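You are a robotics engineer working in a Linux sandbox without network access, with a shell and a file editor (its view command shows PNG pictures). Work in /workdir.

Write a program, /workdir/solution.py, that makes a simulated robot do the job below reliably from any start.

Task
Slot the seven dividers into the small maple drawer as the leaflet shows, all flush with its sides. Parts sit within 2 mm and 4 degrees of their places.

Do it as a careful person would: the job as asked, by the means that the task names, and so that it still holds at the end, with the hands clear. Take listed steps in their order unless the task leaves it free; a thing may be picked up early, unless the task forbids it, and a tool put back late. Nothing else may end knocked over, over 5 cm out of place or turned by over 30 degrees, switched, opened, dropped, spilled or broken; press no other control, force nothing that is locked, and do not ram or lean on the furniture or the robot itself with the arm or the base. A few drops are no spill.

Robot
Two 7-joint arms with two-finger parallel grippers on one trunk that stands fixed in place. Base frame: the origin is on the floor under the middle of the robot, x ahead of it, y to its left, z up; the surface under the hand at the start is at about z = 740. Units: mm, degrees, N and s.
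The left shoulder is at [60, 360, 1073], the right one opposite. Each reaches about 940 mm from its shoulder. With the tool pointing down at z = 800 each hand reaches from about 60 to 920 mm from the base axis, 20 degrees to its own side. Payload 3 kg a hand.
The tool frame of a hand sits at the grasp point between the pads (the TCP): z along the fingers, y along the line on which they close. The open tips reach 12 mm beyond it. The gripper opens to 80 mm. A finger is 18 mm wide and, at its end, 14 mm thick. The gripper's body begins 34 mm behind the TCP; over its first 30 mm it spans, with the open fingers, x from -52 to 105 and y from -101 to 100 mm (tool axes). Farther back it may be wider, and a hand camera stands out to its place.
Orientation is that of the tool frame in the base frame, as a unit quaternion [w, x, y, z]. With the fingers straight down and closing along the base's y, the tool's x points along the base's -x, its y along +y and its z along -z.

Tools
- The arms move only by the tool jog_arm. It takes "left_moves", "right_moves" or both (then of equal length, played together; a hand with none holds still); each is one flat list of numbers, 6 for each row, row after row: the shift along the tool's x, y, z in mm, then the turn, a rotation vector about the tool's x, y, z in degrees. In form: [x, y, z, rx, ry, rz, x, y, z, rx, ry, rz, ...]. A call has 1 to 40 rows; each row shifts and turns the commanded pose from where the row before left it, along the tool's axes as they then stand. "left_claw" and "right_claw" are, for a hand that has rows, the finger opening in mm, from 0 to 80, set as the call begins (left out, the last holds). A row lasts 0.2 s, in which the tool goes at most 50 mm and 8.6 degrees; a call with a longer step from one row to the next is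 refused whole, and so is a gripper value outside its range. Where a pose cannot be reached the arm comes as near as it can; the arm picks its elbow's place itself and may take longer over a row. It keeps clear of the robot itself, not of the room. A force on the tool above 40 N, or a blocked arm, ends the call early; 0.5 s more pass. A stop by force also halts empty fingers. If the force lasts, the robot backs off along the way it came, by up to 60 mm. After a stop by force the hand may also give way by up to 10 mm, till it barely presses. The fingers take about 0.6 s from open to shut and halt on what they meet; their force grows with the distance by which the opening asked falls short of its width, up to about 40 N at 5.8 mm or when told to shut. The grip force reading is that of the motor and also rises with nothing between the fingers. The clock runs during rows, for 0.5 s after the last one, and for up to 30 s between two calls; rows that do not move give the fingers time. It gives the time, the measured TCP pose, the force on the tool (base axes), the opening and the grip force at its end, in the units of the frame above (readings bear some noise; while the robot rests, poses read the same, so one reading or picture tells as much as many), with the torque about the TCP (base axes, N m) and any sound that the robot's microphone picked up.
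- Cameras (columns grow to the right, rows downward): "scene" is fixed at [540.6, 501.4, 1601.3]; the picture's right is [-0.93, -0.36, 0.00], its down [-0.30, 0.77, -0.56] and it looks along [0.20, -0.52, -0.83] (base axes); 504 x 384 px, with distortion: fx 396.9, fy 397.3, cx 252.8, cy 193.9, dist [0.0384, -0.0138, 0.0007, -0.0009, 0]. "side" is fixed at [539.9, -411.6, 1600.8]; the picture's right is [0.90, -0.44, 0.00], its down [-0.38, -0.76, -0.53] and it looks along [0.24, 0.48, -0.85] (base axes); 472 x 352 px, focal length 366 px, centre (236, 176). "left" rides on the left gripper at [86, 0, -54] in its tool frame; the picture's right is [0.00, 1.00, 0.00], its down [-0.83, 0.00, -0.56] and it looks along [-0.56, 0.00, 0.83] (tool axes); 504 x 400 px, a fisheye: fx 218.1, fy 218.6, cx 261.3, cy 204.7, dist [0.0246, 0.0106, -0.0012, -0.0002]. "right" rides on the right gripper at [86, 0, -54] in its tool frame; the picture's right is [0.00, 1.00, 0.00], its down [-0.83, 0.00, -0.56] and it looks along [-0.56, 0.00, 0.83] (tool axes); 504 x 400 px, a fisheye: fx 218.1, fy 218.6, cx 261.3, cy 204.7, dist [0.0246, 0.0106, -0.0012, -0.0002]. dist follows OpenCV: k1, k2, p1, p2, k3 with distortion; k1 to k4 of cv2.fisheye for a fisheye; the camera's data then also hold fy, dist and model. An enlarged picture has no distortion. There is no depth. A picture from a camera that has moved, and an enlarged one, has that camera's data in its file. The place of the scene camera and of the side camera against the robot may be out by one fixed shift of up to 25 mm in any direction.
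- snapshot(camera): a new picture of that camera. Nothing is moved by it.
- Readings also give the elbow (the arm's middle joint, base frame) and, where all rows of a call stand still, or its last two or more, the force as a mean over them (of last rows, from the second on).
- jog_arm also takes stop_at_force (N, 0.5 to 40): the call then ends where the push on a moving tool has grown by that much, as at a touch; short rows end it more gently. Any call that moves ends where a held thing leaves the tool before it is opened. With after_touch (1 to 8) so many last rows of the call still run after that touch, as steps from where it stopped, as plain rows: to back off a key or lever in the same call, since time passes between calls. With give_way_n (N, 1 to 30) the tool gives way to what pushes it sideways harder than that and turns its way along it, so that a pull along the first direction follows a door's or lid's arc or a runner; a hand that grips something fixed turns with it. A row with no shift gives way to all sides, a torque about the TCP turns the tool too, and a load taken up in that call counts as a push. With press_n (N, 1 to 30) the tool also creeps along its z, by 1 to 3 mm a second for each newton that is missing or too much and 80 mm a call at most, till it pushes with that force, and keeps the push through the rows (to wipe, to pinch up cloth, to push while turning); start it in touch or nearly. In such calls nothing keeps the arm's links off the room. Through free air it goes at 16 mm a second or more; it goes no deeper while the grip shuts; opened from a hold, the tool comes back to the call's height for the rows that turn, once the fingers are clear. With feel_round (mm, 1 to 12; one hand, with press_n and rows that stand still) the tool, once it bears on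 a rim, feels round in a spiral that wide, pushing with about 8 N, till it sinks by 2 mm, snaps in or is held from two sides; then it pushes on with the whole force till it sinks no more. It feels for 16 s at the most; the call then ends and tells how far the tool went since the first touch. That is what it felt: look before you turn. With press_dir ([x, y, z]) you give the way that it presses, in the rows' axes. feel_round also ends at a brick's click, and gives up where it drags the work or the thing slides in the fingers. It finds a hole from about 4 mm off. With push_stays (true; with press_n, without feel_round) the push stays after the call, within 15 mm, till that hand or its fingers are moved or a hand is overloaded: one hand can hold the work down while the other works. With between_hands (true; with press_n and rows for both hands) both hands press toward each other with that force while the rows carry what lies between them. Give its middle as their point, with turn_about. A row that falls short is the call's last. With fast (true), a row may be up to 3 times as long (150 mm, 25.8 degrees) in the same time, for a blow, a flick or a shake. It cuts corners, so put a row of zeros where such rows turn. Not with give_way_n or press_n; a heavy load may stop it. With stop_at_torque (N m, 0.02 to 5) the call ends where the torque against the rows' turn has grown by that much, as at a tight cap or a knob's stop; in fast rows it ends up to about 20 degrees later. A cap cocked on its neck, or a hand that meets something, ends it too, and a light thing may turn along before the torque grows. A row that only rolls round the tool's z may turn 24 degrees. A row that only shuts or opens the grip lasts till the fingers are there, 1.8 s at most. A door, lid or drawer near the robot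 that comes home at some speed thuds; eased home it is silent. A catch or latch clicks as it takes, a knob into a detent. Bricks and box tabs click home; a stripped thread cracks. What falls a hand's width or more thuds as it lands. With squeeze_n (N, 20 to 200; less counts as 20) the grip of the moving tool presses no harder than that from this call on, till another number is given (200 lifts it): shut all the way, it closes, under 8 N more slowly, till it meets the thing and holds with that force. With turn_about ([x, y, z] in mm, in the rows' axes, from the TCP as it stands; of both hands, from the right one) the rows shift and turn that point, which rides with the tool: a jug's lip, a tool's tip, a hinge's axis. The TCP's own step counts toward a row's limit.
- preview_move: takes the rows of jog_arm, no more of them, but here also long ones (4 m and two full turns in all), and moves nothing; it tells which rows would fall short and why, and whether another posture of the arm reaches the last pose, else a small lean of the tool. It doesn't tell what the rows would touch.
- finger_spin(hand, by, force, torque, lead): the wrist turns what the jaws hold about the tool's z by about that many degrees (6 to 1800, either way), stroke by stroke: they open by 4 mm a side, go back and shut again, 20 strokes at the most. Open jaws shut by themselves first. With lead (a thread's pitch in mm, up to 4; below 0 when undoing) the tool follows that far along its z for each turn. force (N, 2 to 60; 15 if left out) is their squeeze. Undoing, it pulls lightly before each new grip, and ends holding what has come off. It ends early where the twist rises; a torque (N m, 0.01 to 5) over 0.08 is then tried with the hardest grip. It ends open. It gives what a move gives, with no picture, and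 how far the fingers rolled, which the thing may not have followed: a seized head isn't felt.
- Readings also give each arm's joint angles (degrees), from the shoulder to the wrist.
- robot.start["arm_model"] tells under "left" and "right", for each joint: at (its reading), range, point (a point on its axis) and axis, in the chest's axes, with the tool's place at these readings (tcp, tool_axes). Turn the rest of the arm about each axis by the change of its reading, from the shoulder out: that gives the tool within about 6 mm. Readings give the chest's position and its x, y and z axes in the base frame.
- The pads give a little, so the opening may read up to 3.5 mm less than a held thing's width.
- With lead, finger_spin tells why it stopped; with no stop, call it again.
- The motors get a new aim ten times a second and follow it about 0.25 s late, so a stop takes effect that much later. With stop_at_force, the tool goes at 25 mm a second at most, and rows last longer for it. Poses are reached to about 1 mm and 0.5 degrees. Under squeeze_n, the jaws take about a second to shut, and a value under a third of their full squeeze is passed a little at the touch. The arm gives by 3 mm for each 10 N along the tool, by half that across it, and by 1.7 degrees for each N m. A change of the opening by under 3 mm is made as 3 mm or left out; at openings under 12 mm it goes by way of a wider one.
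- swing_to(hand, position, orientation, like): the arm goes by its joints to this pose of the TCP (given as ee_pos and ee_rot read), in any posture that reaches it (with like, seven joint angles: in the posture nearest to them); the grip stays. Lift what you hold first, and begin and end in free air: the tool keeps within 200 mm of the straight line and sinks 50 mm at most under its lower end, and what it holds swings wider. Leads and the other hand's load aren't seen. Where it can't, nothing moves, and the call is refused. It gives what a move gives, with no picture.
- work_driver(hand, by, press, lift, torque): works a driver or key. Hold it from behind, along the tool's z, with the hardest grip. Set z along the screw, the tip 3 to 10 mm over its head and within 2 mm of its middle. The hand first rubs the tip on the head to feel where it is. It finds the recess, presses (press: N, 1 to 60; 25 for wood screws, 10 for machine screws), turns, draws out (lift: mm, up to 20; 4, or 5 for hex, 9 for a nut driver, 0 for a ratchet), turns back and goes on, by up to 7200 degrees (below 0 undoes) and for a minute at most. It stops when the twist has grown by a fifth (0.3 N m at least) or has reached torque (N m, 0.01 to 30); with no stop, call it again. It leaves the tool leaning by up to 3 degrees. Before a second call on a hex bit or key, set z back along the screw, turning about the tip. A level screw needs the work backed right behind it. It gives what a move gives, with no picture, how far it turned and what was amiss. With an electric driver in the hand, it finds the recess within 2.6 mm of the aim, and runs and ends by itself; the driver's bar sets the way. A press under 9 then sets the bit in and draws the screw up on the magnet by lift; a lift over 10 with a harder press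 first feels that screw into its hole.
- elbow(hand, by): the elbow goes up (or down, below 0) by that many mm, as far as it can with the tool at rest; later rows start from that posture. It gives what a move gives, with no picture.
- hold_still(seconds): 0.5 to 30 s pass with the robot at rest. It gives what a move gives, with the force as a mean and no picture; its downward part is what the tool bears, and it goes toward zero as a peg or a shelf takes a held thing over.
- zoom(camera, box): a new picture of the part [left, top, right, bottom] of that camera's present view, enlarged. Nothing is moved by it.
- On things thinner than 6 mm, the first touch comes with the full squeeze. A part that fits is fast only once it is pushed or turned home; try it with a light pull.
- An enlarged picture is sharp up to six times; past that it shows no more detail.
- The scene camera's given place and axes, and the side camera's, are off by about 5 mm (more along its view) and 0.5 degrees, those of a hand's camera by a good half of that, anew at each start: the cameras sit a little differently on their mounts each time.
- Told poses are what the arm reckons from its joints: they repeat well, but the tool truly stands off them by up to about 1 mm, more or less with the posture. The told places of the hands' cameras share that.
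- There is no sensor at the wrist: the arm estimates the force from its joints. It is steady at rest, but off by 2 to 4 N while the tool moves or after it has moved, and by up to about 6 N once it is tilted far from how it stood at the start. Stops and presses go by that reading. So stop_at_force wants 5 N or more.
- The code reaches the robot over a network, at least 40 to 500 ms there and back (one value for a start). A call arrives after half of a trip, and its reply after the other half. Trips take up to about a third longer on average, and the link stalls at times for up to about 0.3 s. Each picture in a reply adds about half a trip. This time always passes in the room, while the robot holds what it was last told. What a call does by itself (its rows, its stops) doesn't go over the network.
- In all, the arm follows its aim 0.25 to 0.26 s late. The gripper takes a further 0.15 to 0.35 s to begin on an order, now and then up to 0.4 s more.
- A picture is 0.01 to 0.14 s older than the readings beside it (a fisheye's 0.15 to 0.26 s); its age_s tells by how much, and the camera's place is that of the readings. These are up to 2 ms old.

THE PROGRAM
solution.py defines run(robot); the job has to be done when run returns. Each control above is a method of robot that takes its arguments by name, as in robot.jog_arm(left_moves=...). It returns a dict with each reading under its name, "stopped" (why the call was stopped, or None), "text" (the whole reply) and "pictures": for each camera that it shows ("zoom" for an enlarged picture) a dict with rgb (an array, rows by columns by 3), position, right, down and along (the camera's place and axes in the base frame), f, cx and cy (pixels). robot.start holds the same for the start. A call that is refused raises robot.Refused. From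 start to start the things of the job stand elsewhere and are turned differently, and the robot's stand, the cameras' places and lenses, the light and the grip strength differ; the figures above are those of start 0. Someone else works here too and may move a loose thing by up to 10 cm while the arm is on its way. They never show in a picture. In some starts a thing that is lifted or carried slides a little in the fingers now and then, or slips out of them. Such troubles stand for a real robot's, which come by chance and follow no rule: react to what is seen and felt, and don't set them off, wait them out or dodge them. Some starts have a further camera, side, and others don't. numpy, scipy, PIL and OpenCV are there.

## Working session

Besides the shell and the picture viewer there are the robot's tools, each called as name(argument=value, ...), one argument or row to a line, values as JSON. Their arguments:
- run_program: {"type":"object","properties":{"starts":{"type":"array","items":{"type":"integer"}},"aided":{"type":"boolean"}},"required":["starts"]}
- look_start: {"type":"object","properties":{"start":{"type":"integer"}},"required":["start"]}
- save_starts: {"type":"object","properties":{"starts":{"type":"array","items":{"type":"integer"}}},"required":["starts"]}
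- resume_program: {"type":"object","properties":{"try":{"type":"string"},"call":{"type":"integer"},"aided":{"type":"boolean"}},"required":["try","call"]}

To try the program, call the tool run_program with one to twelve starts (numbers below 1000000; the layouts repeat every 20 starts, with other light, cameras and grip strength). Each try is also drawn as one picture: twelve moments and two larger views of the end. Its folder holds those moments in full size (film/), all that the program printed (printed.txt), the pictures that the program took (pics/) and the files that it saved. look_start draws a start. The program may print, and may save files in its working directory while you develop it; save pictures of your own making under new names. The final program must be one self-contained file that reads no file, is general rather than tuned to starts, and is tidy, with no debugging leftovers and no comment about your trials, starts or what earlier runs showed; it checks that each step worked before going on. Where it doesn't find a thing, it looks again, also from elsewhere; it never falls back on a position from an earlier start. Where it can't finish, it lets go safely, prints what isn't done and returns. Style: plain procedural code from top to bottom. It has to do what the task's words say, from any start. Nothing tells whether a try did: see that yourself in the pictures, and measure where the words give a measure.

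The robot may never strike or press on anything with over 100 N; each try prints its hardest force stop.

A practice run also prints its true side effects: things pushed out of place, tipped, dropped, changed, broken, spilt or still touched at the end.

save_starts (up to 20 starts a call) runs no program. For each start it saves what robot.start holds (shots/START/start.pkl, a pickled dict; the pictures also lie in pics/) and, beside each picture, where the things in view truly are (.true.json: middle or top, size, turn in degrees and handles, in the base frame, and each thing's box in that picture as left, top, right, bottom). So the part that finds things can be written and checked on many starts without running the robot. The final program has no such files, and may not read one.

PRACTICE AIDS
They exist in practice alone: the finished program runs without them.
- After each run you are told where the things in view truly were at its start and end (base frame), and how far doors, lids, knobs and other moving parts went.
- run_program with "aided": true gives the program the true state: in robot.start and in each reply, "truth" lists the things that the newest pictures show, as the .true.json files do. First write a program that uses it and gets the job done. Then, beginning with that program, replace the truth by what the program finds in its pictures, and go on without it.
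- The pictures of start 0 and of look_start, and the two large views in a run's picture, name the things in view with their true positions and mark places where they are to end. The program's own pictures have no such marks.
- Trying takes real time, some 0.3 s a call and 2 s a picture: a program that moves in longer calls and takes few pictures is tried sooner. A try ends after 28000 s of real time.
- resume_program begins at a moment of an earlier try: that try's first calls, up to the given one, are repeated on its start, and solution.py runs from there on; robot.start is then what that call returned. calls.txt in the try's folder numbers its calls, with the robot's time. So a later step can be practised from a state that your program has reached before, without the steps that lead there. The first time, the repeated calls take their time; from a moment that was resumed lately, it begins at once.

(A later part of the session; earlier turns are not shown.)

```bash
cd /workdir && cat src/f_work.py src/dev.py src/x9.py
```

```text
# ---------------------------------------------------------------- taking and slotting a divider

GRIP_DEPTH, ROLL = 10.0, 5.0
SLIDES = (0, -2.5, -5, -7.5, -10, -12.5, 2.5)


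def refill(thing, parts):
    thing.update(holder(thing["kind"], parts, thing["pose"]))


def holding(job, hand):
    return 6 < reading(job, hand, "grip_width") < 12


def hand_turns(job, step):
    """Half turns (0 or 180) of the hand against the divider and of the divider against its seat."""
    hand, (kind, rack_seat) = step["hand"], step["part"]
    ends = step["board"]["pose"] @ seat_pose(rack_seat), job["drawer"]["pose"] @ seat_pose(step["seat"])

    def cost(turns):
        poses = ends[0] @ level((0, 0, 0), turns[0]), ends[1] @ level((0, 0, 0), sum(turns))
        return sum(10 * max(0, abs(wrist_turn(hand, pose @ DOWN)) - 140) + abs(wrist_turn(hand, pose @ DOWN))
                   + max(0, abs(heading(pose)) - 110) for pose in poses)

    return min(itertools.product((0, 180), (0,) if kind == "long" else (0, 180)), key=cost)


def grasp_pose(hand, pose, turn):
    """The middle of the top edge, or a little nearer where the arm is at its limit."""
    pose = upright(pose)
    nearer = np.clip(stretch(hand, pose[:3, 3]) - 775, 0, 14) * np.sign(pose[:2, 0] @ (SHOULDER[hand] - pose[:2, 3]))
    return pose @ level((nearer, 0, -GRIP_DEPTH), turn) @ DOWN


def take(job, step, turn):
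    """Lift the step's divider out of its board. Returns it, or None."""
    hand, board, (kind, seat) = step["hand"], step["board"], step["part"]
    above = raised(grasp_pose(hand, board["pose"] @ seat_pose(seat), turn), 58)
    travel(job, hand, above, claw=36)
    view = take_view(job, hand)
    if not recognise(job, view, board):
        look_for(job, hand, board)
        return None
    part = divider(kind, board["pose"] @ seat_pose(seat))
    if np.linalg.norm(raised(grasp_pose(hand, part["pose"], turn), 58)[:3, 3] - above[:3, 3]) > 12:
        return None
    rest = [other for other in board["parts"] if other != step["part"]]
    ends = carry(upright(view["tool"] @ DOWN), [[-min(HALF_LENGTH[kind], 100), 0, -52], [HALF_LENGTH[kind], 0, -52]])
    fit([view, close_up(job, view, ends, 12)], [part, holder(board["kind"], rest, board["pose"]), job["drawer"]], [STANDING], FINE)
    if part["match"] < 0.5:
        look_for(job, hand, board)
        return None
    grasp = grasp_pose(hand, part["pose"], turn)
    move(job, hand, raised(grasp, 28))
    if not move(job, hand, grasp, grasp, step=5, stop_at_force=10):
        set_grip(job, hand, 0)
    if not holding(job, hand):
        set_grip(job, hand, 30)
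        travel(job, hand, above)
        return None
    sits = inverse(tool_pose(job, hand) @ DOWN) @ part["pose"]
    pitch = twist(sits @ level((0, 0, 0), -turn))[4]
    part["grip"] = frame((sits[0, 3], 0, sits[2, 3]), (0, pitch, 0)) @ level((0, 0, 0), turn)
    move(job, hand, raised(grasp, 22), step=6)
    refill(board, rest)
    return part


def held_at(part, place, along, first_y, second_y, first_z, second_z, roll):
    """The tool pose that puts the two lower corners so far (mm) beside their grooves and over the rim."""
    half = HALF_LENGTH[part["kind"]]
    yaw, pitch = np.degrees(np.array([second_y - first_y, first_z - second_z]) / (2 * half))
    corner = place @ level((along - half, first_y, first_z), yaw) @ frame(turn=(0, pitch, 0)) @ frame(turn=(roll, 0, 0))
    return corner @ frame((half, 0, HEIGHT)) @ inverse(part["grip"]) @ DOWN


def guide(job, hand, part, seat, stages, force):
    """Lead a held divider through stages, each a number of rows and the figures of held_at."""
    place = job["drawer"]["pose"] @ seat
    poses = way_between(hand, job["aim"][hand], held_at(part, place, *stages[0][1:]), 5)
    for (_, *start), (rows, *end) in zip(stages, stages[1:]):
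        poses += [held_at(part, place, *spot) for spot in np.linspace(start, end, rows + 1)[1:]]
    jog(job, hand, poses + poses[-1:], stop_at_force=force)


def check_held(job, hand, part, slides=(0,)):
    """Look at the held divider and the drawer. Returns the heights of its lower corners over the rim, or None."""
    if not holding(job, hand):
        return None
    view = take_view(job, hand)
    part["pose"] = view["tool"] @ DOWN @ part["grip"]
    if not recognise(job, view, job["drawer"], held=[part]):
        return None
    views = [view, close_up(job, view, carry(view["tool"], [[-36, 0, -6], [58, 0, -6]]), 14)]
    if not find_in_hand(views, part, [job["drawer"]], slides):
        return None
    half = HALF_LENGTH[part["kind"]]
    return carry(inverse(job["drawer"]["pose"]) @ part["pose"], [[-half, 0, -HEIGHT], [half, 0, -HEIGHT]])[:, 2]


def lean(job, hand, seat):
    """The sense of a roll about the seat's length that leans the hand toward its shoulder."""
    place = job["drawer"]["pose"] @ seat
    return 1 if place[:2, 1] @ (place[:2, 3] - SHOULDER[hand]) > 0 else -1


def enter(job, hand, part, seat, effort):
    """Bring first one end and then the other into its groove. Returns the corners' heights, or None.

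    The divider is rolled a little, so that the lower edge of a corner dips into the groove well off its middle
    and is caught by the groove's wall as the corner slides across.
    """
    sense, short = lean(job, hand, seat), part["kind"] == "short"
    start, end = sense * (np.array([1.6, -2.4]) + np.array([0.4, -0.4]) * min(effort, 4))
    along, tilt, roll = (1.7, 2.4, 1.1)[effort % 3], 7 if short else 9, sense * ROLL
    dip = 0.8 if short else 1
    stages = [(0, along, start, start, 2.5), (4, along, start, start, -1.8 * dip), (8, along + 0.2, end, end, -3 * dip),
              (4, along, end / 2, end / 2, -4.6), (3, 1.1, 0, 0, -5)]
    guide(job, hand, part, seat, [(*stage, stage[-1] + tilt, roll) for stage in stages], 18)
    heights = check_held(job, hand, part)
    if heights is None or heights[0] > -2.5:
        return None
    push = (-1.5, -2.1, -0.8)[effort % 3]
    guide(job, hand, part, seat,
          [(0, 0.6, 0, 0, -5, 2.5, roll), (3, push, 0, start, -5, 2, roll), (4, push, 0, start, -5, -1.8 * dip, roll),
           (8, push - 0.2, 0, end, -5, -3 * dip, roll), (4, push / 2, 0, end / 2, -6, -5, roll / 2),
           (3, 0, 0, 0, -7, -7, 0)], 18)
    heights = check_held(job, hand, part)
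    return None if heights is None or heights.max() > -3.5 else heights


def lower(job, hand, part, seat, heights):
    """Slide an entered divider down to the floor, wiggling it where the slots meet or it sticks. True if it is down."""
    for effort in range(5):
        depth = -heights.mean()
        at_lap = part["kind"] in ("long", "cross down") and depth < LAP_DEPTH + 2
        start = max(depth - 2, 5) if effort else depth
        catch = LAP_DEPTH - 1 if at_lap and (depth > LAP_DEPTH - 3 or not effort) else start
        stages = [(0, 0, 0, 0, -start), (int(abs(catch - start) / 4) + 1, 0, 0, 0, -catch)]
        for turns in np.arange(1, 25) / 8 if at_lap or effort else []:
            size, angle = (0.9 + 0.3 * effort) * min(1, 3 * turns, 9 - 3 * turns), 2 * np.pi * turns
            stages.append((1, size * np.cos(angle), size * np.sin(angle * 7 / 6), size * np.sin(angle * 5 / 6),
                           -min(catch + 2.5 * turns ** 0.6, HEIGHT + 1)))
        stages += [(int((HEIGHT + stages[-1][-1]) / 2.5) + 2, 0, 0, 0, -HEIGHT - 2), (2, 0, 0, 0, -HEIGHT - 2)]
        guide(job, hand, part, seat, [(*stage, stage[-1], 0) for stage in stages], 14 + 3 * effort)
        heights = check_held(job, hand, part)
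        if heights is None or heights.max() > -2:
            return False
        if heights.mean() < 1.3 - HEIGHT:
            return True
    return False


def slot_in(job, hand, part, seat):
    """Carry a held divider to its seat and slide it home. True if it is down."""
    drawer, effort = job["drawer"], 0

    def hover():
        return held_at(part, upright(drawer["pose"]) @ seat, 2, 0, 0, 28, 36, lean(job, hand, seat) * ROLL)

    for _ in range(12):
        goal = hover()
        if not holding(job, hand):
            break
        if stretch(hand, goal[:3, 3]) > ARM_REACH:
            draw_near(job, HANDS[1 - HANDS.index(hand)], pull_needed(hand, goal[:3, 3], pull_direction(job)) + 10)
            take_turn(job, hand)
            continue
        travel(job, hand, goal)
        if check_held(job, hand, part, SLIDES) is None:
            if not (holding(job, hand) and look_for(job, hand, drawer, part)):
                return False
        elif np.linalg.norm(hover()[:3, 3] - goal[:3, 3]) < 8:
            heights = enter(job, hand, part, seat, effort)
            if heights is not None and lower(job, hand, part, seat, heights):
                return True
            effort += 1
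            if holding(job, hand):
                draw_out(job, hand, goal[2, 3])
    return False


def draw_out(job, hand, height):
    here = job["aim"][hand]
    move(job, hand, raised(here, max(0, height - here[2, 3])), step=5)


def let_go(job, hand):
    set_grip(job, hand, 24)
    travel(job, hand, raised(job["aim"][hand], 70))


# ---- development only
import pickle as _pk, time as _time
np.set_printoptions(precision=2, suppress=True, linewidth=200)
_count = [0]; _J = [None]
_take_view = take_view
def take_view(job, hand, box=None):
    v = _take_view(job, hand, box); _count[0] += 1; _J[0] = job
    _pk.dump({k: x for k, x in v.items() if k != 'smooth'}, open(f"v{_count[0]:03d}.pkl", "wb"))
    return v
def _p(pose): return twist(upright(pose))[[0, 1, 2, 5]]
_calls = [0]
_jog = jog
def jog(job, hand, poses, claw=None, **o):
    r = _jog(job, hand, poses, claw, **o)
    if r: print(f"   !! t={job['reply']['t']} {hand} {r[:150]} F {reading(job,hand,'contact_force')} w {reading(job,hand,'grip_width')} at {reading(job,hand,'ee_pos')}")
    return r
_travel = travel
def travel(job, hand, goal, claw=None):
    r = _travel(job, hand, goal, claw)
    if not r: print('   !! travel short', hand, _p(goal @ DOWN), twist(inverse(goal) @ tool_pose(job, hand)), round(stretch(hand, goal[:3, 3])))
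    return r
_best_fit = best_fit; _last = {}
def best_fit(view, thing, poses, others, spread):
    r = _best_fit(view, thing, poses, others, spread); _last.update(r, n=len(poses))
    if spread is LOOSE: print(f"   v{_count[0]} sight {r['match']:.2f}/{r['seen']} {_p(r['pose'])}")
    return r
_recognise = recognise
def recognise(job, view, thing, radius=130, held=()):
    old = thing['pose']; r = _recognise(job, view, thing, radius, held); d = twist(inverse(upright(old)) @ upright(_last['pose']))
    _last['text'] = f"{thing['kind']} {_last['match']:.2f}/{_last['seen']}{' searched' if _last['n']>1 else ''} d {d[[0,1,2,5]]}"
    if not held or not r or abs(d).max() > 4: print(f"   v{_count[0]} t={job['reply']['t']} {view['hand']} {'' if r else '!! NOT '}seen {_last['text']} at {_p(_last['pose'])}{' !! MOVED' if abs(d).max()>8 else ''}")
    return r
_calibrate = calibrate
def calibrate(job, hand):
    r = _calibrate(job, hand)
    print('calibrate', hand, twist(inverse(job['mount'][hand]) @ job['lens'][hand]), r and (_p(r['pose']), round(r['match'], 2)))
    return r
_fit = fit; _fits = []
def fit(views, things, spreads, reaches, shifts=()):
    r = _fit(views, things, spreads, reaches, shifts); _fits.append(things[0]); del _fits[:-400]
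    if spreads[0] is STANDING: print(f"   v{_count[0]} standing {things[0]['kind']} {things[0]['match']:.2f}/{things[0]['seen']} {r[0]}")
    return r
_find_in_hand = find_in_hand
def find_in_hand(views, part, others, slides):
    g = part['grip']; del _fits[:]; r = _find_in_hand(views, part, others, slides); b = max(_fits, key=lambda t: t['score'])
    _pk.dump((part['kind'], g, part['grip'], slides, [(o['kind'], o['parts'], o['pose']) for o in others]), open(f"h{_count[0]:03d}.pkl", "wb"))
    t = twist(part['grip'] @ level((0, 0, 0), 180 * (part['grip'][0, 0] < 0)))
    part['text'] = f"grip {t[[0,1,2,4,5]]} m {b['match']:.2f} s {b['score']:.2f}{' !! SLID' if np.linalg.norm((part['grip']-g)[:3,3])>1 else ''}"
    return r
_seat = [None]
_check_held = check_held
def check_held(job, hand, part, slides=(0,)):
    r = _check_held(job, hand, part, slides); place = job['drawer']['pose'] @ _seat[0]; L = HALF_LENGTH[part['kind']]
    e = carry(inverse(place) @ part['pose'], [[-L, 0, -55], [L, 0, -55]])
    print(f"   {'H' if len(slides)>1 else ' '} v{_count[0]} t={job['reply']['t']} {'!! FAIL ' if r is None else ''}x {e[:,0].mean():.1f} y {e[:,1].round(1)} z {e[:,2].round(1)} F {(place[:3,:3].T@reading(job,hand,'contact_force')).round(1)} | {part.get('text')} | {_last.get('text')} | miss {twist(inverse(job['aim'][hand])@tool_pose(job,hand)).round(1)}")
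    return r
_slot_in = slot_in
def slot_in(job, hand, part, seat):
    _seat[0] = seat
    return _slot_in(job, hand, part, seat)
_take = take
def take(job, step, turn):
    print(f"== t={job['reply']['t']} {step['hand']} {step['part']} -> {step['seat']} turn {turn} pull {step['pull']} cpu {_time.process_time():.0f}")
    r = _take(job, step, turn)
    print('   taken' if r else '   !! not taken', reading(job, step['hand'], 'grip_width'), reading(job, step['hand'], 'grip_force'), r and twist(r['grip']))
    return r
_shove = shove
def shove(job, hand, contact, claw, shift):
    print('== shove', hand, contact, shift); r = _shove(job, hand, contact, claw, shift); print('   shoved', r, job['pulled'], _p(job['drawer']['pose']))
    return r
_enter = enter; _stats = {'enter': 0, 'entered': 0}
def enter(job, hand, part, seat, effort):
    r = _enter(job, hand, part, seat, effort); _stats['enter'] += 1; _stats['entered'] += r is not None
    if r is None: print('   !! entry failed', part['kind'], effort)
    return r
_run = run
def run(robot):
    t = _time.time()
    try: _run(robot)
    finally:
        for c in ('scene',): robot.snapshot(camera=c)
        print('#' * 2600); print('stats', _stats, 'real', round(_time.time() - t), 'cpu', round(_time.process_time()))
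def _dump(job, name, **more): _pk.dump({**{k: v for k, v in job.items() if k not in ('robot', 'reply')}, **more}, open(f"{name}{_count[0]:03d}.pkl", "wb"))
_R = {}
def look_aside(job, hand, step): pass
_slot_in9 = slot_in
def slot_in(job, hand, part, seat):
    if not _R:
        _R['rng'] = rng = np.random.default_rng(int(abs(job['drawer']['pose'][0, 3] * 1000))); _R['k'] = rng.choice([0, 1, 2, 3, 4, 4, 4]); _R['n'] = 0
    rng = _R['rng']; _R['n'] += 1
    if _R['n'] <= _R['k']: return _slot_in9(job, hand, part, seat)
    goal = held_at(part, upright(job['drawer']['pose']) @ seat, 2, 0, 0, 28, 36, lean(job, hand, seat) * ROLL)
    here, top = job['aim'][hand], job['table'] + TRAVEL_HEIGHT; goals = [raised(p, top - p[2, 3]) for p in (here, goal)] + [goal]; poses = []
    for a, b in zip([here] + goals, goals): poses += way_between(hand, a, b, 40) + [b]
    u = rng.uniform(); i = int(rng.integers(2, len(poses) - 2)) if u < .65 else len(poses)
    if u > .85: poses.append(raised(goal, -rng.uniform(5, 24))); i += 1
    jog(job, hand, poses[:i]); print('DROP', part['kind'], round(u, 2), i, len(poses))
    jog(job, hand, (poses[i:] + poses[-1:] * 5)[:4], claw=14); set_grip(job, hand, 0); set_grip(job, hand, 0)
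    return False
def survey(job, hand, part, step):
    lost = tool_pose(job, hand); print('!! LOST', holding(job, hand), _p(lost @ DOWN), 'seat', _p(job['drawer']['pose'] @ seat_pose(step['seat'])))
    if holding(job, hand): return False
    _dump(job, 'L', step=step, part=part, lost=lost, hand=hand); _stats.setdefault('lost', []).append((part['kind'], _count[0]))
    travel(job, hand, raised(lost, job['table'] + 220 - lost[2, 3]), claw=0)
    x, y = lost[:2, 3]; views = []
    for dx, dy, yaw in ((-130, 0, 0), (-20, 100, 0), (-20, -100, 0), (50, 50, -75), (50, -50, 75)):
        travel(job, hand, level(within_reach(hand, (x + dx, y + dy, job['table'] + 200), 750), yaw) @ DOWN); views.append(take_view(job, hand))
    _R['lost'] = _R.get('lost', 0) + 1; _R['skip'] = _R.get('skip', []) + [step]
    return _R['lost'] < 3
_refill9 = refill; _plan9 = plan
def refill(thing, parts):
    _refill9(thing, [p for p in parts if thing['kind'] != 'drawer' or not any(p[1] == s['seat'] for s in _R.get('skip', []))])
def plan(job):
    real = job['drawer']['parts']; job['drawer']['parts'] = real + [(s['part'][0], s['seat']) for s in _R.get('skip', [])]
    steps = _plan9(job); job['drawer']['parts'] = real
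    return steps
def push_back(job): pass
```

```bash
cd /workdir && cat src/g_search.py src/h_recover.py
```

```text
# ---------------------------------------------------------------- finding a divider that has fallen

SEARCH_RADIUS = 240
FALLEN = [4, 4, 4, 3, 3, 3]
NUDGES = [np.eye(4)] + [frame(sign * np.array(shift), (sign * roll, 0, 0)) for sign in (-1, 1) for shift, roll in
                        (((5, 0, 0), 0), ((0, 5, 0), 0), ((0, 0, 5), 0), ((0, 0, 0), 7), ((0, 6, 0), -7))]


def on_plane(eye, z, points):
    return eye + (points - eye) * (z - eye[2]) / (points[..., 2:] - eye[2])


def unexplained(view, middle, things):
    """The sharp edges of a view that no known thing accounts for, as a map and as straight pieces."""
    flat, valid = from_above(view, middle, SEARCH_RADIUS, middle[2], 1)
    eye, corner = view["eye"][:3, 3], middle[:2] - SEARCH_RADIUS
    for thing in things:
        points, ways = outline(thing), thing["shape"]["ways"] @ thing["pose"][:3, :3].T
        dashes = (points[:, None] + ways[:, None] * [[-2.5], [2.5]])[in_sight(view, points, things)]
        dashes = on_plane(eye, middle[2], dashes)[..., :2] - corner
        cv2.polylines(valid, list(np.round(16 * dashes[..., ::-1]).astype(np.int32)), False, 0, 3, shift=4)
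    edges = cv2.GaussianBlur(edge_map(flat - cv2.GaussianBlur(flat, (0, 0), 2.5), valid, 0.018, 1.0), (0, 0), 0.7)
    grey = np.clip((flat - np.median(flat[valid > 0] if valid.any() else flat)) * 140 + 128, 0, 255).astype(np.uint8)
    pieces = cv2.createLineSegmentDetector().detect(grey)[0]
    pieces = np.zeros((0, 2, 2)) if pieces is None else pieces.reshape(-1, 2, 2)[..., ::-1]
    pieces = np.dstack([pieces + corner, np.full(pieces.shape[:2], middle[2])])
    layer = {"eye": eye, "z": middle[2], "corner": corner, "edges": edges}
    return dict(layer, pieces=pieces[(np.linalg.norm(pieces[:, 1] - pieces[:, 0], axis=1) > 18)
                                     & (line_support([layer], pieces) > 0.1)])


def support(layers, points, ways):
    """How well points with their directions lie on the layers' edges, summed over the layers."""
    total = 0
    for layer in layers:
        ray = points - layer["eye"]
        spots = np.clip(on_plane(layer["eye"], layer["z"], points)[..., :2] - layer["corner"] + 0.5, 0, 2 * SEARCH_RADIUS)
        edge = layer["edges"][spots[..., 0].astype(int), spots[..., 1].astype(int)]
        x, y = np.moveaxis(ways[..., :2] - ray[..., :2] * ways[..., 2:] / ray[..., 2:], -1, 0)
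        total = total + (edge[..., 0] * (y * y - x * x) - edge[..., 1] * 2 * x * y) / (x * x + y * y + 0.02)
    return total


def along_lines(lines):
    way = lines[..., 1:, :] - lines[..., :1, :]
    return lines[..., :1, :] + way * np.linspace(0.05, 0.95, 10)[:, None], way / np.linalg.norm(way, axis=-1, keepdims=True)


def line_support(layers, lines):
    return support(layers, *along_lines(lines)).mean(-1)


def free_lines(layers, things, table, how_many):
    """The straight edges in space, clear of the known things, that the layers agree on best."""
    lines = []
    for first, second in itertools.permutations(layers, 2):
        rays, normals = first["pieces"] - first["eye"], np.cross(*np.moveaxis(second["pieces"] - second["eye"], 1, 0))
        share = (normals @ (second["eye"] - first["eye"]))[:, None, None] / (np.einsum("mk,nek->mne", normals, rays) + 1e-9)
        ends = (first["eye"] + share[..., None] * rays).reshape(-1, 2, 3)
        lines.append(ends[(abs(ends[..., 2] - table - 75) < 76).all(1)])
    lines = np.concatenate(lines)
    length = np.linalg.norm(lines[:, 1] - lines[:, 0], axis=1)
    lines = lines[np.argsort(-(line_support(layers, lines) - 0.5) * np.sqrt(np.minimum(length, 150)))[:1500]]
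    best = []
    for line in lines[np.median(clearance(along_lines(lines)[0], things, table), axis=1) > 3.5]:
        if len(best) < how_many and all(np.linalg.norm(np.cross(line - other[0], along_lines(other)[1]), axis=1).max() > 3.5
                                        for other in best):
            best.append(line)
    return best


def poses_on_line(layers, line, kind, things, table):
    """Poses of a divider that has one edge on the line, each with its support: first the roll, then the slide."""
    shape, half, length = SHAPES[kind], HALF_LENGTH[kind], np.linalg.norm(line[1] - line[0])
    base = frame(line.mean(0))
    base[:3, :3] = Rotation.align_vectors([line[1] - line[0]], [(1, 0, 0)])[0].as_matrix()
    centred, found = frame((0, 0, HEIGHT / 2)), []
    lies = [(half, HEIGHT / 2, centred), (HEIGHT / 2, half, frame(turn=(0, 90, 0)) @ centred)] if kind == "short" else \
           [(half, HEIGHT / 2, centred), (half, HEIGHT / 2, centred @ ROLLED_OVER)]
    rolls = np.array([frame(turn=(roll, 0, 0)) for roll in np.arange(0, 360, 2.0)])
    for long, wide, lie in lies:
        poses = np.concatenate([base @ rolls @ frame((0, side, wide)) for side in (-4.5, 4.5)])
        edges = np.array([[(-length / 2, y, z, 1), (length / 2, y, z, 1)] for y in (-4.5, 4.5) for z in (-wide, wide)])
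        edges = np.einsum("pij,kej->pkei", poses[:, :3], edges)
        gap = clearance(along_lines(edges)[0][..., ::3, :], things, table).min((1, 2))
        score = line_support(layers, edges).sum(1) - 2 * np.maximum(-gap - 2, 0) - 0.04 * np.clip(gap - 3, 0, 25)
        for _ in range(3 * (length < 2 * long + 10)):
            pose = poses[score.argmax()]
            score[np.linalg.norm(poses[:, :3, 3] - pose[:3, 3], axis=1) < 8] = -np.inf
            slides = np.arange(length / 2 - long - 6, long - length / 2 + 6, 1.5)
            points = carry(pose @ lie, shape["points"][::2]) + slides[:, None, None] * pose[:3, 0]
            worth = support(layers, points, shape["ways"][::2] @ (pose @ lie)[:3, :3].T).mean(1)
            found.append((worth.max(), pose @ frame((slides[worth.argmax()], 0, 0)) @ lie))
    return found


def best_of(views, kind, poses, things, allowed=lambda trial: True):
    """The divider that the views bear out best, fitted from each of the poses; None if none is allowed."""
    tries = [divider(kind, pose) for pose in poses]
    for trial in tries:
        fit(views, [trial] + things, [FALLEN], WIDE[1:] + [1])
    return max(filter(allowed, tries), key=evidence, default=None)


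def find_fallen(job, views, kind, middle, guesses):
    """The divider as the views show it: at one of the guesses or anywhere round middle. None if it isn't there."""
    things, table = job["holders"], job["table"]
    layers = [unexplained(view, middle, things) for view in views]
    found = [pair for line in free_lines(layers, things + [job["leaflet"]], table, 20)
             for pair in poses_on_line(layers, line, kind, things, table)]

    def resting(trial, give=3.5):
        return abs(clearance(outline(trial), things, table).min()) < give

    poses = (pose for _, pose in sorted(found, key=lambda pair: -pair[0]) if resting(divider(kind, pose), 8))
    best = best_of(views, kind, guesses + list(itertools.islice(poses, 12)), things, resting)
    for _ in range(2):
        best = best and best_of(views, kind, [best["pose"] @ nudge for nudge in NUDGES + [ROLLED_OVER]], things, resting)
    return best if best and best["match"] > 0.56 and best["seen"] > 100 else None


def search(job, hand, part):
    """Look from five sides for a divider that is out of the hands, first round where it was last. True if found."""
    board, slot = part["rack"]
    spots = [part["pose"][:2, 3], job["drawer"]["pose"][:2, 3], board["pose"][:2, 3], part["pose"][:2, 3] - (120, 0)]
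    travel(job, hand, raised(job["aim"][hand], max(0, job["table"] + 200 - job["aim"][hand][2, 3])))
    for x, y in spots:
        views = []
        for ahead, aside, yaw in ((-90, 0, 0), (-10, 100, 0), (-10, -100, 0), (50, -50, 75), (50, 50, -75)):
            spot = within_reach(hand, (x + ahead, y + aside, job["table"] + 200), 750)
            travel(job, hand, level(spot, yaw) @ DOWN, claw=80)
            views.append(take_view(job, hand))
        fit(views, job["holders"], [RESTING] * 3, WIDE)
        for thing in job["holders"]:
            if thing["seen"] > 600 and thing["match"] < 0.5:
                look_for(job, hand, thing)
        guesses = [job["drawer"]["pose"] @ seat_pose(part["seat"]), board["pose"] @ seat_pose(slot), part["pose"]]
        found = find_fallen(job, views, part["kind"], np.array([x, y, job["table"] + 50]), guesses)
        if found:
            part["pose"] = found["pose"]
            return True
    return False


def look_at_seat(job, hand, part):
    """Look from aside at a divider that was let go in its seat. True if it shows there, or a little higher."""
    drawer, seat = job["drawer"], seat_pose(part["seat"])
    travel(job, hand, frame(-70 * lean(job, hand, seat) * (drawer["pose"] @ seat)[:3, 1]) @ job["aim"][hand])
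    view = take_view(job, hand)
    if not recognise(job, view, drawer, held=[divider(part["kind"], drawer["pose"] @ seat)]):
        return False
    place, half = drawer["pose"] @ seat, HALF_LENGTH[part["kind"]]
    views = [view, close_up(job, view, carry(place, [[-half, 0, 0], [half, 0, 0]]), 14)]
    tries = [divider(part["kind"], raised(place, height)) for height in (0, 3, 6, 10)]
    for trial in tries:
        fit(views, [trial, drawer], [[0.4, 0.3, 2, 0.1, 1, 0.1]], FINE)
    best = max(tries, key=lambda trial: trial["score"])
    part["pose"] = best["pose"]
    return best["match"] > 0.56


def seated(job, part):
    """Whether the divider stands in its seat, the right way round and flush."""
    half = HALF_LENGTH[part["kind"]]
    ends, place = np.array([[-half, 0, 0], [half, 0, 0]]), job["drawer"]["pose"] @ seat_pose(part["seat"])
    return any((abs(carry(inverse(place) @ part["pose"] @ same, ends) - ends) < (2.5, 2.5, 1.5)).all()
               for same in symmetries(part["kind"]))


# ---------------------------------------------------------------- picking a divider up and getting it upright

SWING_HEIGHT = 260.0


@functools.cache
def grasps(kind):
    """Ways to take a divider: the tool in its frame as the fingers close ("tool") and once it has settled ("hold")."""
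    half, found = HALF_LENGTH[kind], []
    along, flat = (0, -24, 24) if kind == "short" else (0, -24, 24, -78, 78, -105, 105), (0, 5, 8.5, 11)
    sides = [(frame(turn=(turn, 0, 0)), THICKNESS, along, [HEIGHT / 2 - GRIP_DEPTH]) for turn in (0, 180)]
    for turn in (90, -90):
        sides += [(frame(turn=(0, turn, 0)), THICKNESS, (0, -17, 17), [half - GRIP_DEPTH]),
                  (frame(turn=(turn, 0, 0)), HEIGHT, along, flat)]
        if kind == "short":
            sides.append((frame(turn=(turn, 0, 0)) @ level((0, 0, 0), 90), 2 * half, (0, -14, 14), flat))
    for side, width, shifts, heights in sides:
        by_faces = width == THICKNESS
        jaws = [(0, 28), (0, 16), (-15, 28), (15, 28), (-30, 40), (30, 40)] if by_faces else \
               [(0, min(width + 14, 80)), (0, width + 5)]
        for shift, height, tilt, turn in itertools.product(shifts, heights, range(-45, 46, 15), (0, 180)):
            hold = frame((0, 0, -HEIGHT / 2)) @ side @ frame((shift, 0, height), (0, tilt, 0)) @ level((0, 0, 0), turn) @ DOWN
            for roll, opening in jaws:
                cost = 0.4 * abs(tilt) + abs(roll) + 0.1 * abs(hold[0, 3]) + (0 if by_faces else 1.5 * height)
                found.append({"hold": hold, "tool": hold @ frame(turn=(roll, 0, 0)), "width": width, "opening": opening,
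                              "cost": cost + 10 * (opening < width + 8) + 15 * (by_faces and (shift, tilt) != (0, 0)),
                              "plain": (tilt, roll, height, opening) == (0, 0, heights[0], jaws[0][1])})
    return sorted(found, key=lambda grasp: grasp["cost"])


def by_top_edge(kind, hold, width):
    """Whether a divider held like this hangs the right way up, so that it can be stood on the table."""
    return width == THICKNESS and max(-(inverse(same) @ hold)[2, 2] for same in symmetries(kind)) > 0.8


def can_follow(hold, width, grasp):
    """Whether the other hand can take this grasp and the holding one get away, with the tools about square."""
    return -0.35 < hold[:3, 2] @ grasp["hold"][:3, 2] < 0.55 and all(
        gap(gripper(grasp["hold"] @ frame((0, 0, -coming)), grasp["opening"]),
            [gripper(hold @ frame((0, 0, -going)), min(width + 14, 80))]) > 5 for coming, going in ((0, 0), (30, 0), (0, 30)))


def hand_overs(kind, hold, width, most=2):
    """The fewest grasps that, taking over in turn, end by the top edge. None if there are none."""
    if by_top_edge(kind, hold, width):
        return []
    for more in range(most):
        for grasp in grasps(kind):
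            if grasp["plain"] and (more or by_top_edge(kind, grasp["hold"], grasp["width"])) and can_follow(hold, width, grasp):
                rest = hand_overs(kind, grasp["hold"], grasp["width"], more)
                if rest is not None:
                    return [grasp] + rest
    return None


def strain(hand, tool):
    """How awkward a pose of the tool is for the arm; infinite where it can't be had."""
    tilt, turn = np.linalg.norm(slant(tool @ DOWN)), abs(wrist_turn(hand, tool))
    if tilt > 56 or turn > 156 or stretch(hand, wrist(tool)) > ARM_REACH or forearm(hand, tool) @ tool[:3, 2] > 0.93:
        return np.inf
    return 0.4 * tilt + 0.05 * turn + 0.5 * max(0, turn - 130) + 0.3 * max(0, stretch(hand, wrist(tool)) - 750)


def choose_grasp(job, part):
    """The hand and the grasp that get a lying divider up and upright with the least ado, or None."""
    kind, things, best = part["kind"], job["holders"] + [job["leaflet"], part], (np.inf, None)
    goal = (job["drawer"]["pose"] @ seat_pose(part["seat"]))[:3, 3]
    options = [grasp for grasp in grasps(kind) if (part["pose"] @ grasp["tool"])[2, 2] < -0.6]
    corners = [carry(part["pose"] @ grasp["tool"], list(itertools.chain(*(itertools.product(*box) for box in
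                                                                          gripper_boxes(grasp["opening"])))))
               for grasp in options]
    for grasp in itertools.compress(options, clearance(np.array(corners), things, job["table"]).min(1) > 0.5):
        tool = part["pose"] @ grasp["tool"]
        cost = grasp["cost"] + 40 * sum(np.linalg.norm(tool[:3] - tried[:3]) < 12 for tried in part["tried"])
        least = cost + min(strain(hand, tool) for hand in HANDS) + 60 * (not by_top_edge(kind, grasp["hold"], grasp["width"]))
        if least >= best[0]:
            continue
        room = min(gap(gripper(tool @ frame((0, 0, -back)), grasp["opening"]), things, job["table"]) for back in (0, 20, 50))
        passes = hand_overs(kind, grasp["hold"], grasp["width"]) if room > 0.5 else None
        for n, hand in enumerate(HANDS if passes is not None else ()):
            last = HANDS[(n + len(passes)) % 2]
            total = (cost + strain(hand, tool) + 6 * max(0, 3 - room) + sum(60 + later["cost"] for later in passes)
                     + 0.1 * pull_needed(last, goal, pull_direction(job)) + 3 * (hand != job["working"]))
            best = min(best, (total, (hand, grasp)), key=lambda option: option[0])
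    return best[1]


def close_on(job, hand, part, grasp):
    """Move in along the fingers and shut them on the divider. True if the hand has it; else it is back out."""
    tool = part["pose"] @ grasp["tool"]
    move(job, hand, tool @ frame((0, 0, -26)))
    move(job, hand, tool, tool, step=4, stop_at_force=8)
    if np.linalg.norm(job["aim"][hand][:3, 3] - tool[:3, 3]) < 5:
        set_grip(job, hand, 0)
        if holding(job, hand, grasp["width"]):
            short_of = np.linalg.norm(job["aim"][hand][:3, 3] - tool[:3, 3])
            part.update(hand=hand, width=grasp["width"], grip=inverse(grasp["hold"] @ frame((0, 0, -short_of)) @ DOWN))
            return True
        set_grip(job, hand, grasp["opening"])
    move(job, hand, tool @ frame((0, 0, -70)))
    return False


def swing_clear(job, hand):
    """Raise the hand, without turning it, till whatever it holds can swing freely."""
    high = job["aim"][hand].copy()
    high[2, 3] = max(high[2, 3], job["table"] + SWING_HEIGHT)
    high[:3, 3] += within_reach(hand, wrist(high), 730) - wrist(high)
    move(job, hand, raised(job["aim"][hand], max(0, job["table"] + TRAVEL_HEIGHT - job["aim"][hand][2, 3])), high)


def pick_up(job, part):
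    """Pick up a divider from where it was seen to lie. False if there is no way to grasp it."""
    choice = choose_grasp(job, part)
    if choice is None:
        return False
    hand, grasp = choice
    take_turn(job, hand)
    part["tried"].append(part["pose"] @ grasp["tool"])
    back = part["pose"] @ grasp["tool"] @ frame((0, 0, -70))
    travel(job, hand, raised(back, max(0, job["table"] + 220 - back[2, 3])), claw=grasp["opening"])
    if travel(job, hand, back) and close_on(job, hand, part, grasp):
        if move(job, hand, raised(job["aim"][hand], 62), step=5, stop_at_force=25) and holding(job, hand, grasp["width"]):
            set_grip(job, hand, grasp["opening"])
            move(job, hand, job["aim"][hand] @ frame((0, 0, -70)))
    swing_clear(job, hand)
    return True


def meeting(job, holds):
    """Where the divider is to be for two hands with these holds, each leaning to its own side."""
    left, right = holds["left"][:3, 2], holds["right"][:3, 2]
    pose = np.eye(4)
    pose[:3, :3] = Rotation.align_vectors([(0, 0, -1), (0, -1, 0)], [left + right, left - right])[0].as_matrix()
    pose = pose @ frame(-(holds["left"][:3, 3] + holds["right"][:3, 3]) / 2)
    spot = (np.clip(job["leaflet"]["pose"][0, 3] - 270, 470, 620), 0, job["table"] + SWING_HEIGHT)
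    return min((level(spot, yaw) @ pose for yaw in (0, -12, 12, -24, 24)),
               key=lambda pose: sum(strain(hand, pose @ holds[hand]) for hand in HANDS))


def find_held(job, part, hands):
    """Find with these hands' cameras how the divider sits in its hand, however it is held. True if seen."""
    views, hand_pose = [take_view(job, hand) for hand in hands], tool_pose(job, part["hand"]) @ DOWN
    slides = [frame((x, 0, z)) for x in (0, -8, 8) for z in (0, -6, -12)]
    best = best_of(views, part["kind"], [hand_pose @ slide @ part["grip"] for slide in slides], [])
    for _ in range(2):
        best = best_of(views, part["kind"], [best["pose"] @ nudge for nudge in NUDGES], [])
    if best["match"] > 0.5:
        part["grip"] = inverse(hand_pose) @ best["pose"]
    part["pose"] = hand_pose @ part["grip"]
    return best["match"] > 0.5


def hand_over(job, part):
    """Let the other hand take the divider, a step nearer to hanging upright. False if there is no way."""
    giver, taker, width = part["hand"], other_hand(part["hand"]), part["width"]
    for _ in range(3):
        hold = inverse(part["grip"]) @ DOWN
        passes = hand_overs(part["kind"], hold, width)
        if not passes:
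            return passes is not None
        grasp = passes[0]
        place = meeting(job, {giver: hold, taker: grasp["hold"]})
        if not travel(job, giver, place @ hold) and not holding(job, giver, width):
            return True
        travel(job, taker, place @ grasp["hold"] @ frame((0, 0, -170)), claw=grasp["opening"])
        there = travel(job, taker, place @ grasp["hold"] @ frame((0, 0, -80)))
        if (there and holding(job, giver, width) and find_held(job, part, HANDS)
                and can_follow(inverse(part["grip"]) @ DOWN, width, grasp) and close_on(job, taker, part, grasp)):
            set_grip(job, giver, min(width + 14, 80))
            giver, taker = taker, giver
        move(job, taker, job["aim"][taker] @ frame((0, 0, -110)))
        park(job, taker)
        job["working"] = giver
        if part["width"] != width or not holding(job, giver, width) or part["hand"] == giver != HANDS[0] is None:
            return True
    return False


def set_down(job, hand, tool):
    """Lower what the hand holds till it stands on the table; tool is where the hand is then reckoned to be."""
    travel(job, hand, raised(tool, max(job["table"] + 200 - tool[2, 3], 30)))
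    travel(job, hand, raised(tool, 30))
    return move(job, hand, raised(tool, -14), step=4, stop_at_force=12) is not None


def free_place(job, hand, part, height):
    """A pose of the tool that has the divider on the bare table, beyond the hand's own board."""
    board = job["boards"][HANDS.index(hand)]
    spot = upright(board["pose"]) @ frame((-70, 150 * SIDE[hand], 0))
    spot[2, 3] = job["table"] + height
    return spot


def regrip(job, part):
    """Stand the divider on the table between the loosened fingers and take it anew in the middle of its top edge."""
    hand = part["hand"]
    part["grip"] = max((part["grip"] @ same for same in symmetries(part["kind"])), key=lambda grip: round(grip[2, 2], 3))
    spot = free_place(job, hand, part, HEIGHT)
    place = min((spot, spot @ HALF_TURN), key=lambda pose: strain(hand, pose @ inverse(part["grip"]) @ DOWN))
    if not (set_down(job, hand, place @ inverse(part["grip"]) @ DOWN) and holding(job, hand)):
        return
    turn = 180 * (part["grip"][0, 0] < 0)
    set_grip(job, hand, 16)
    grasp = place @ level((0, 0, -GRIP_DEPTH), turn) @ DOWN
    move(job, hand, grasp, grasp, step=5, stop_at_force=10)
    set_grip(job, hand, 0)
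    part.update(pose=place, grip=inverse(job["aim"][hand] @ DOWN) @ place, failures=0)
    move(job, hand, raised(job["aim"][hand], 22), step=6)
```

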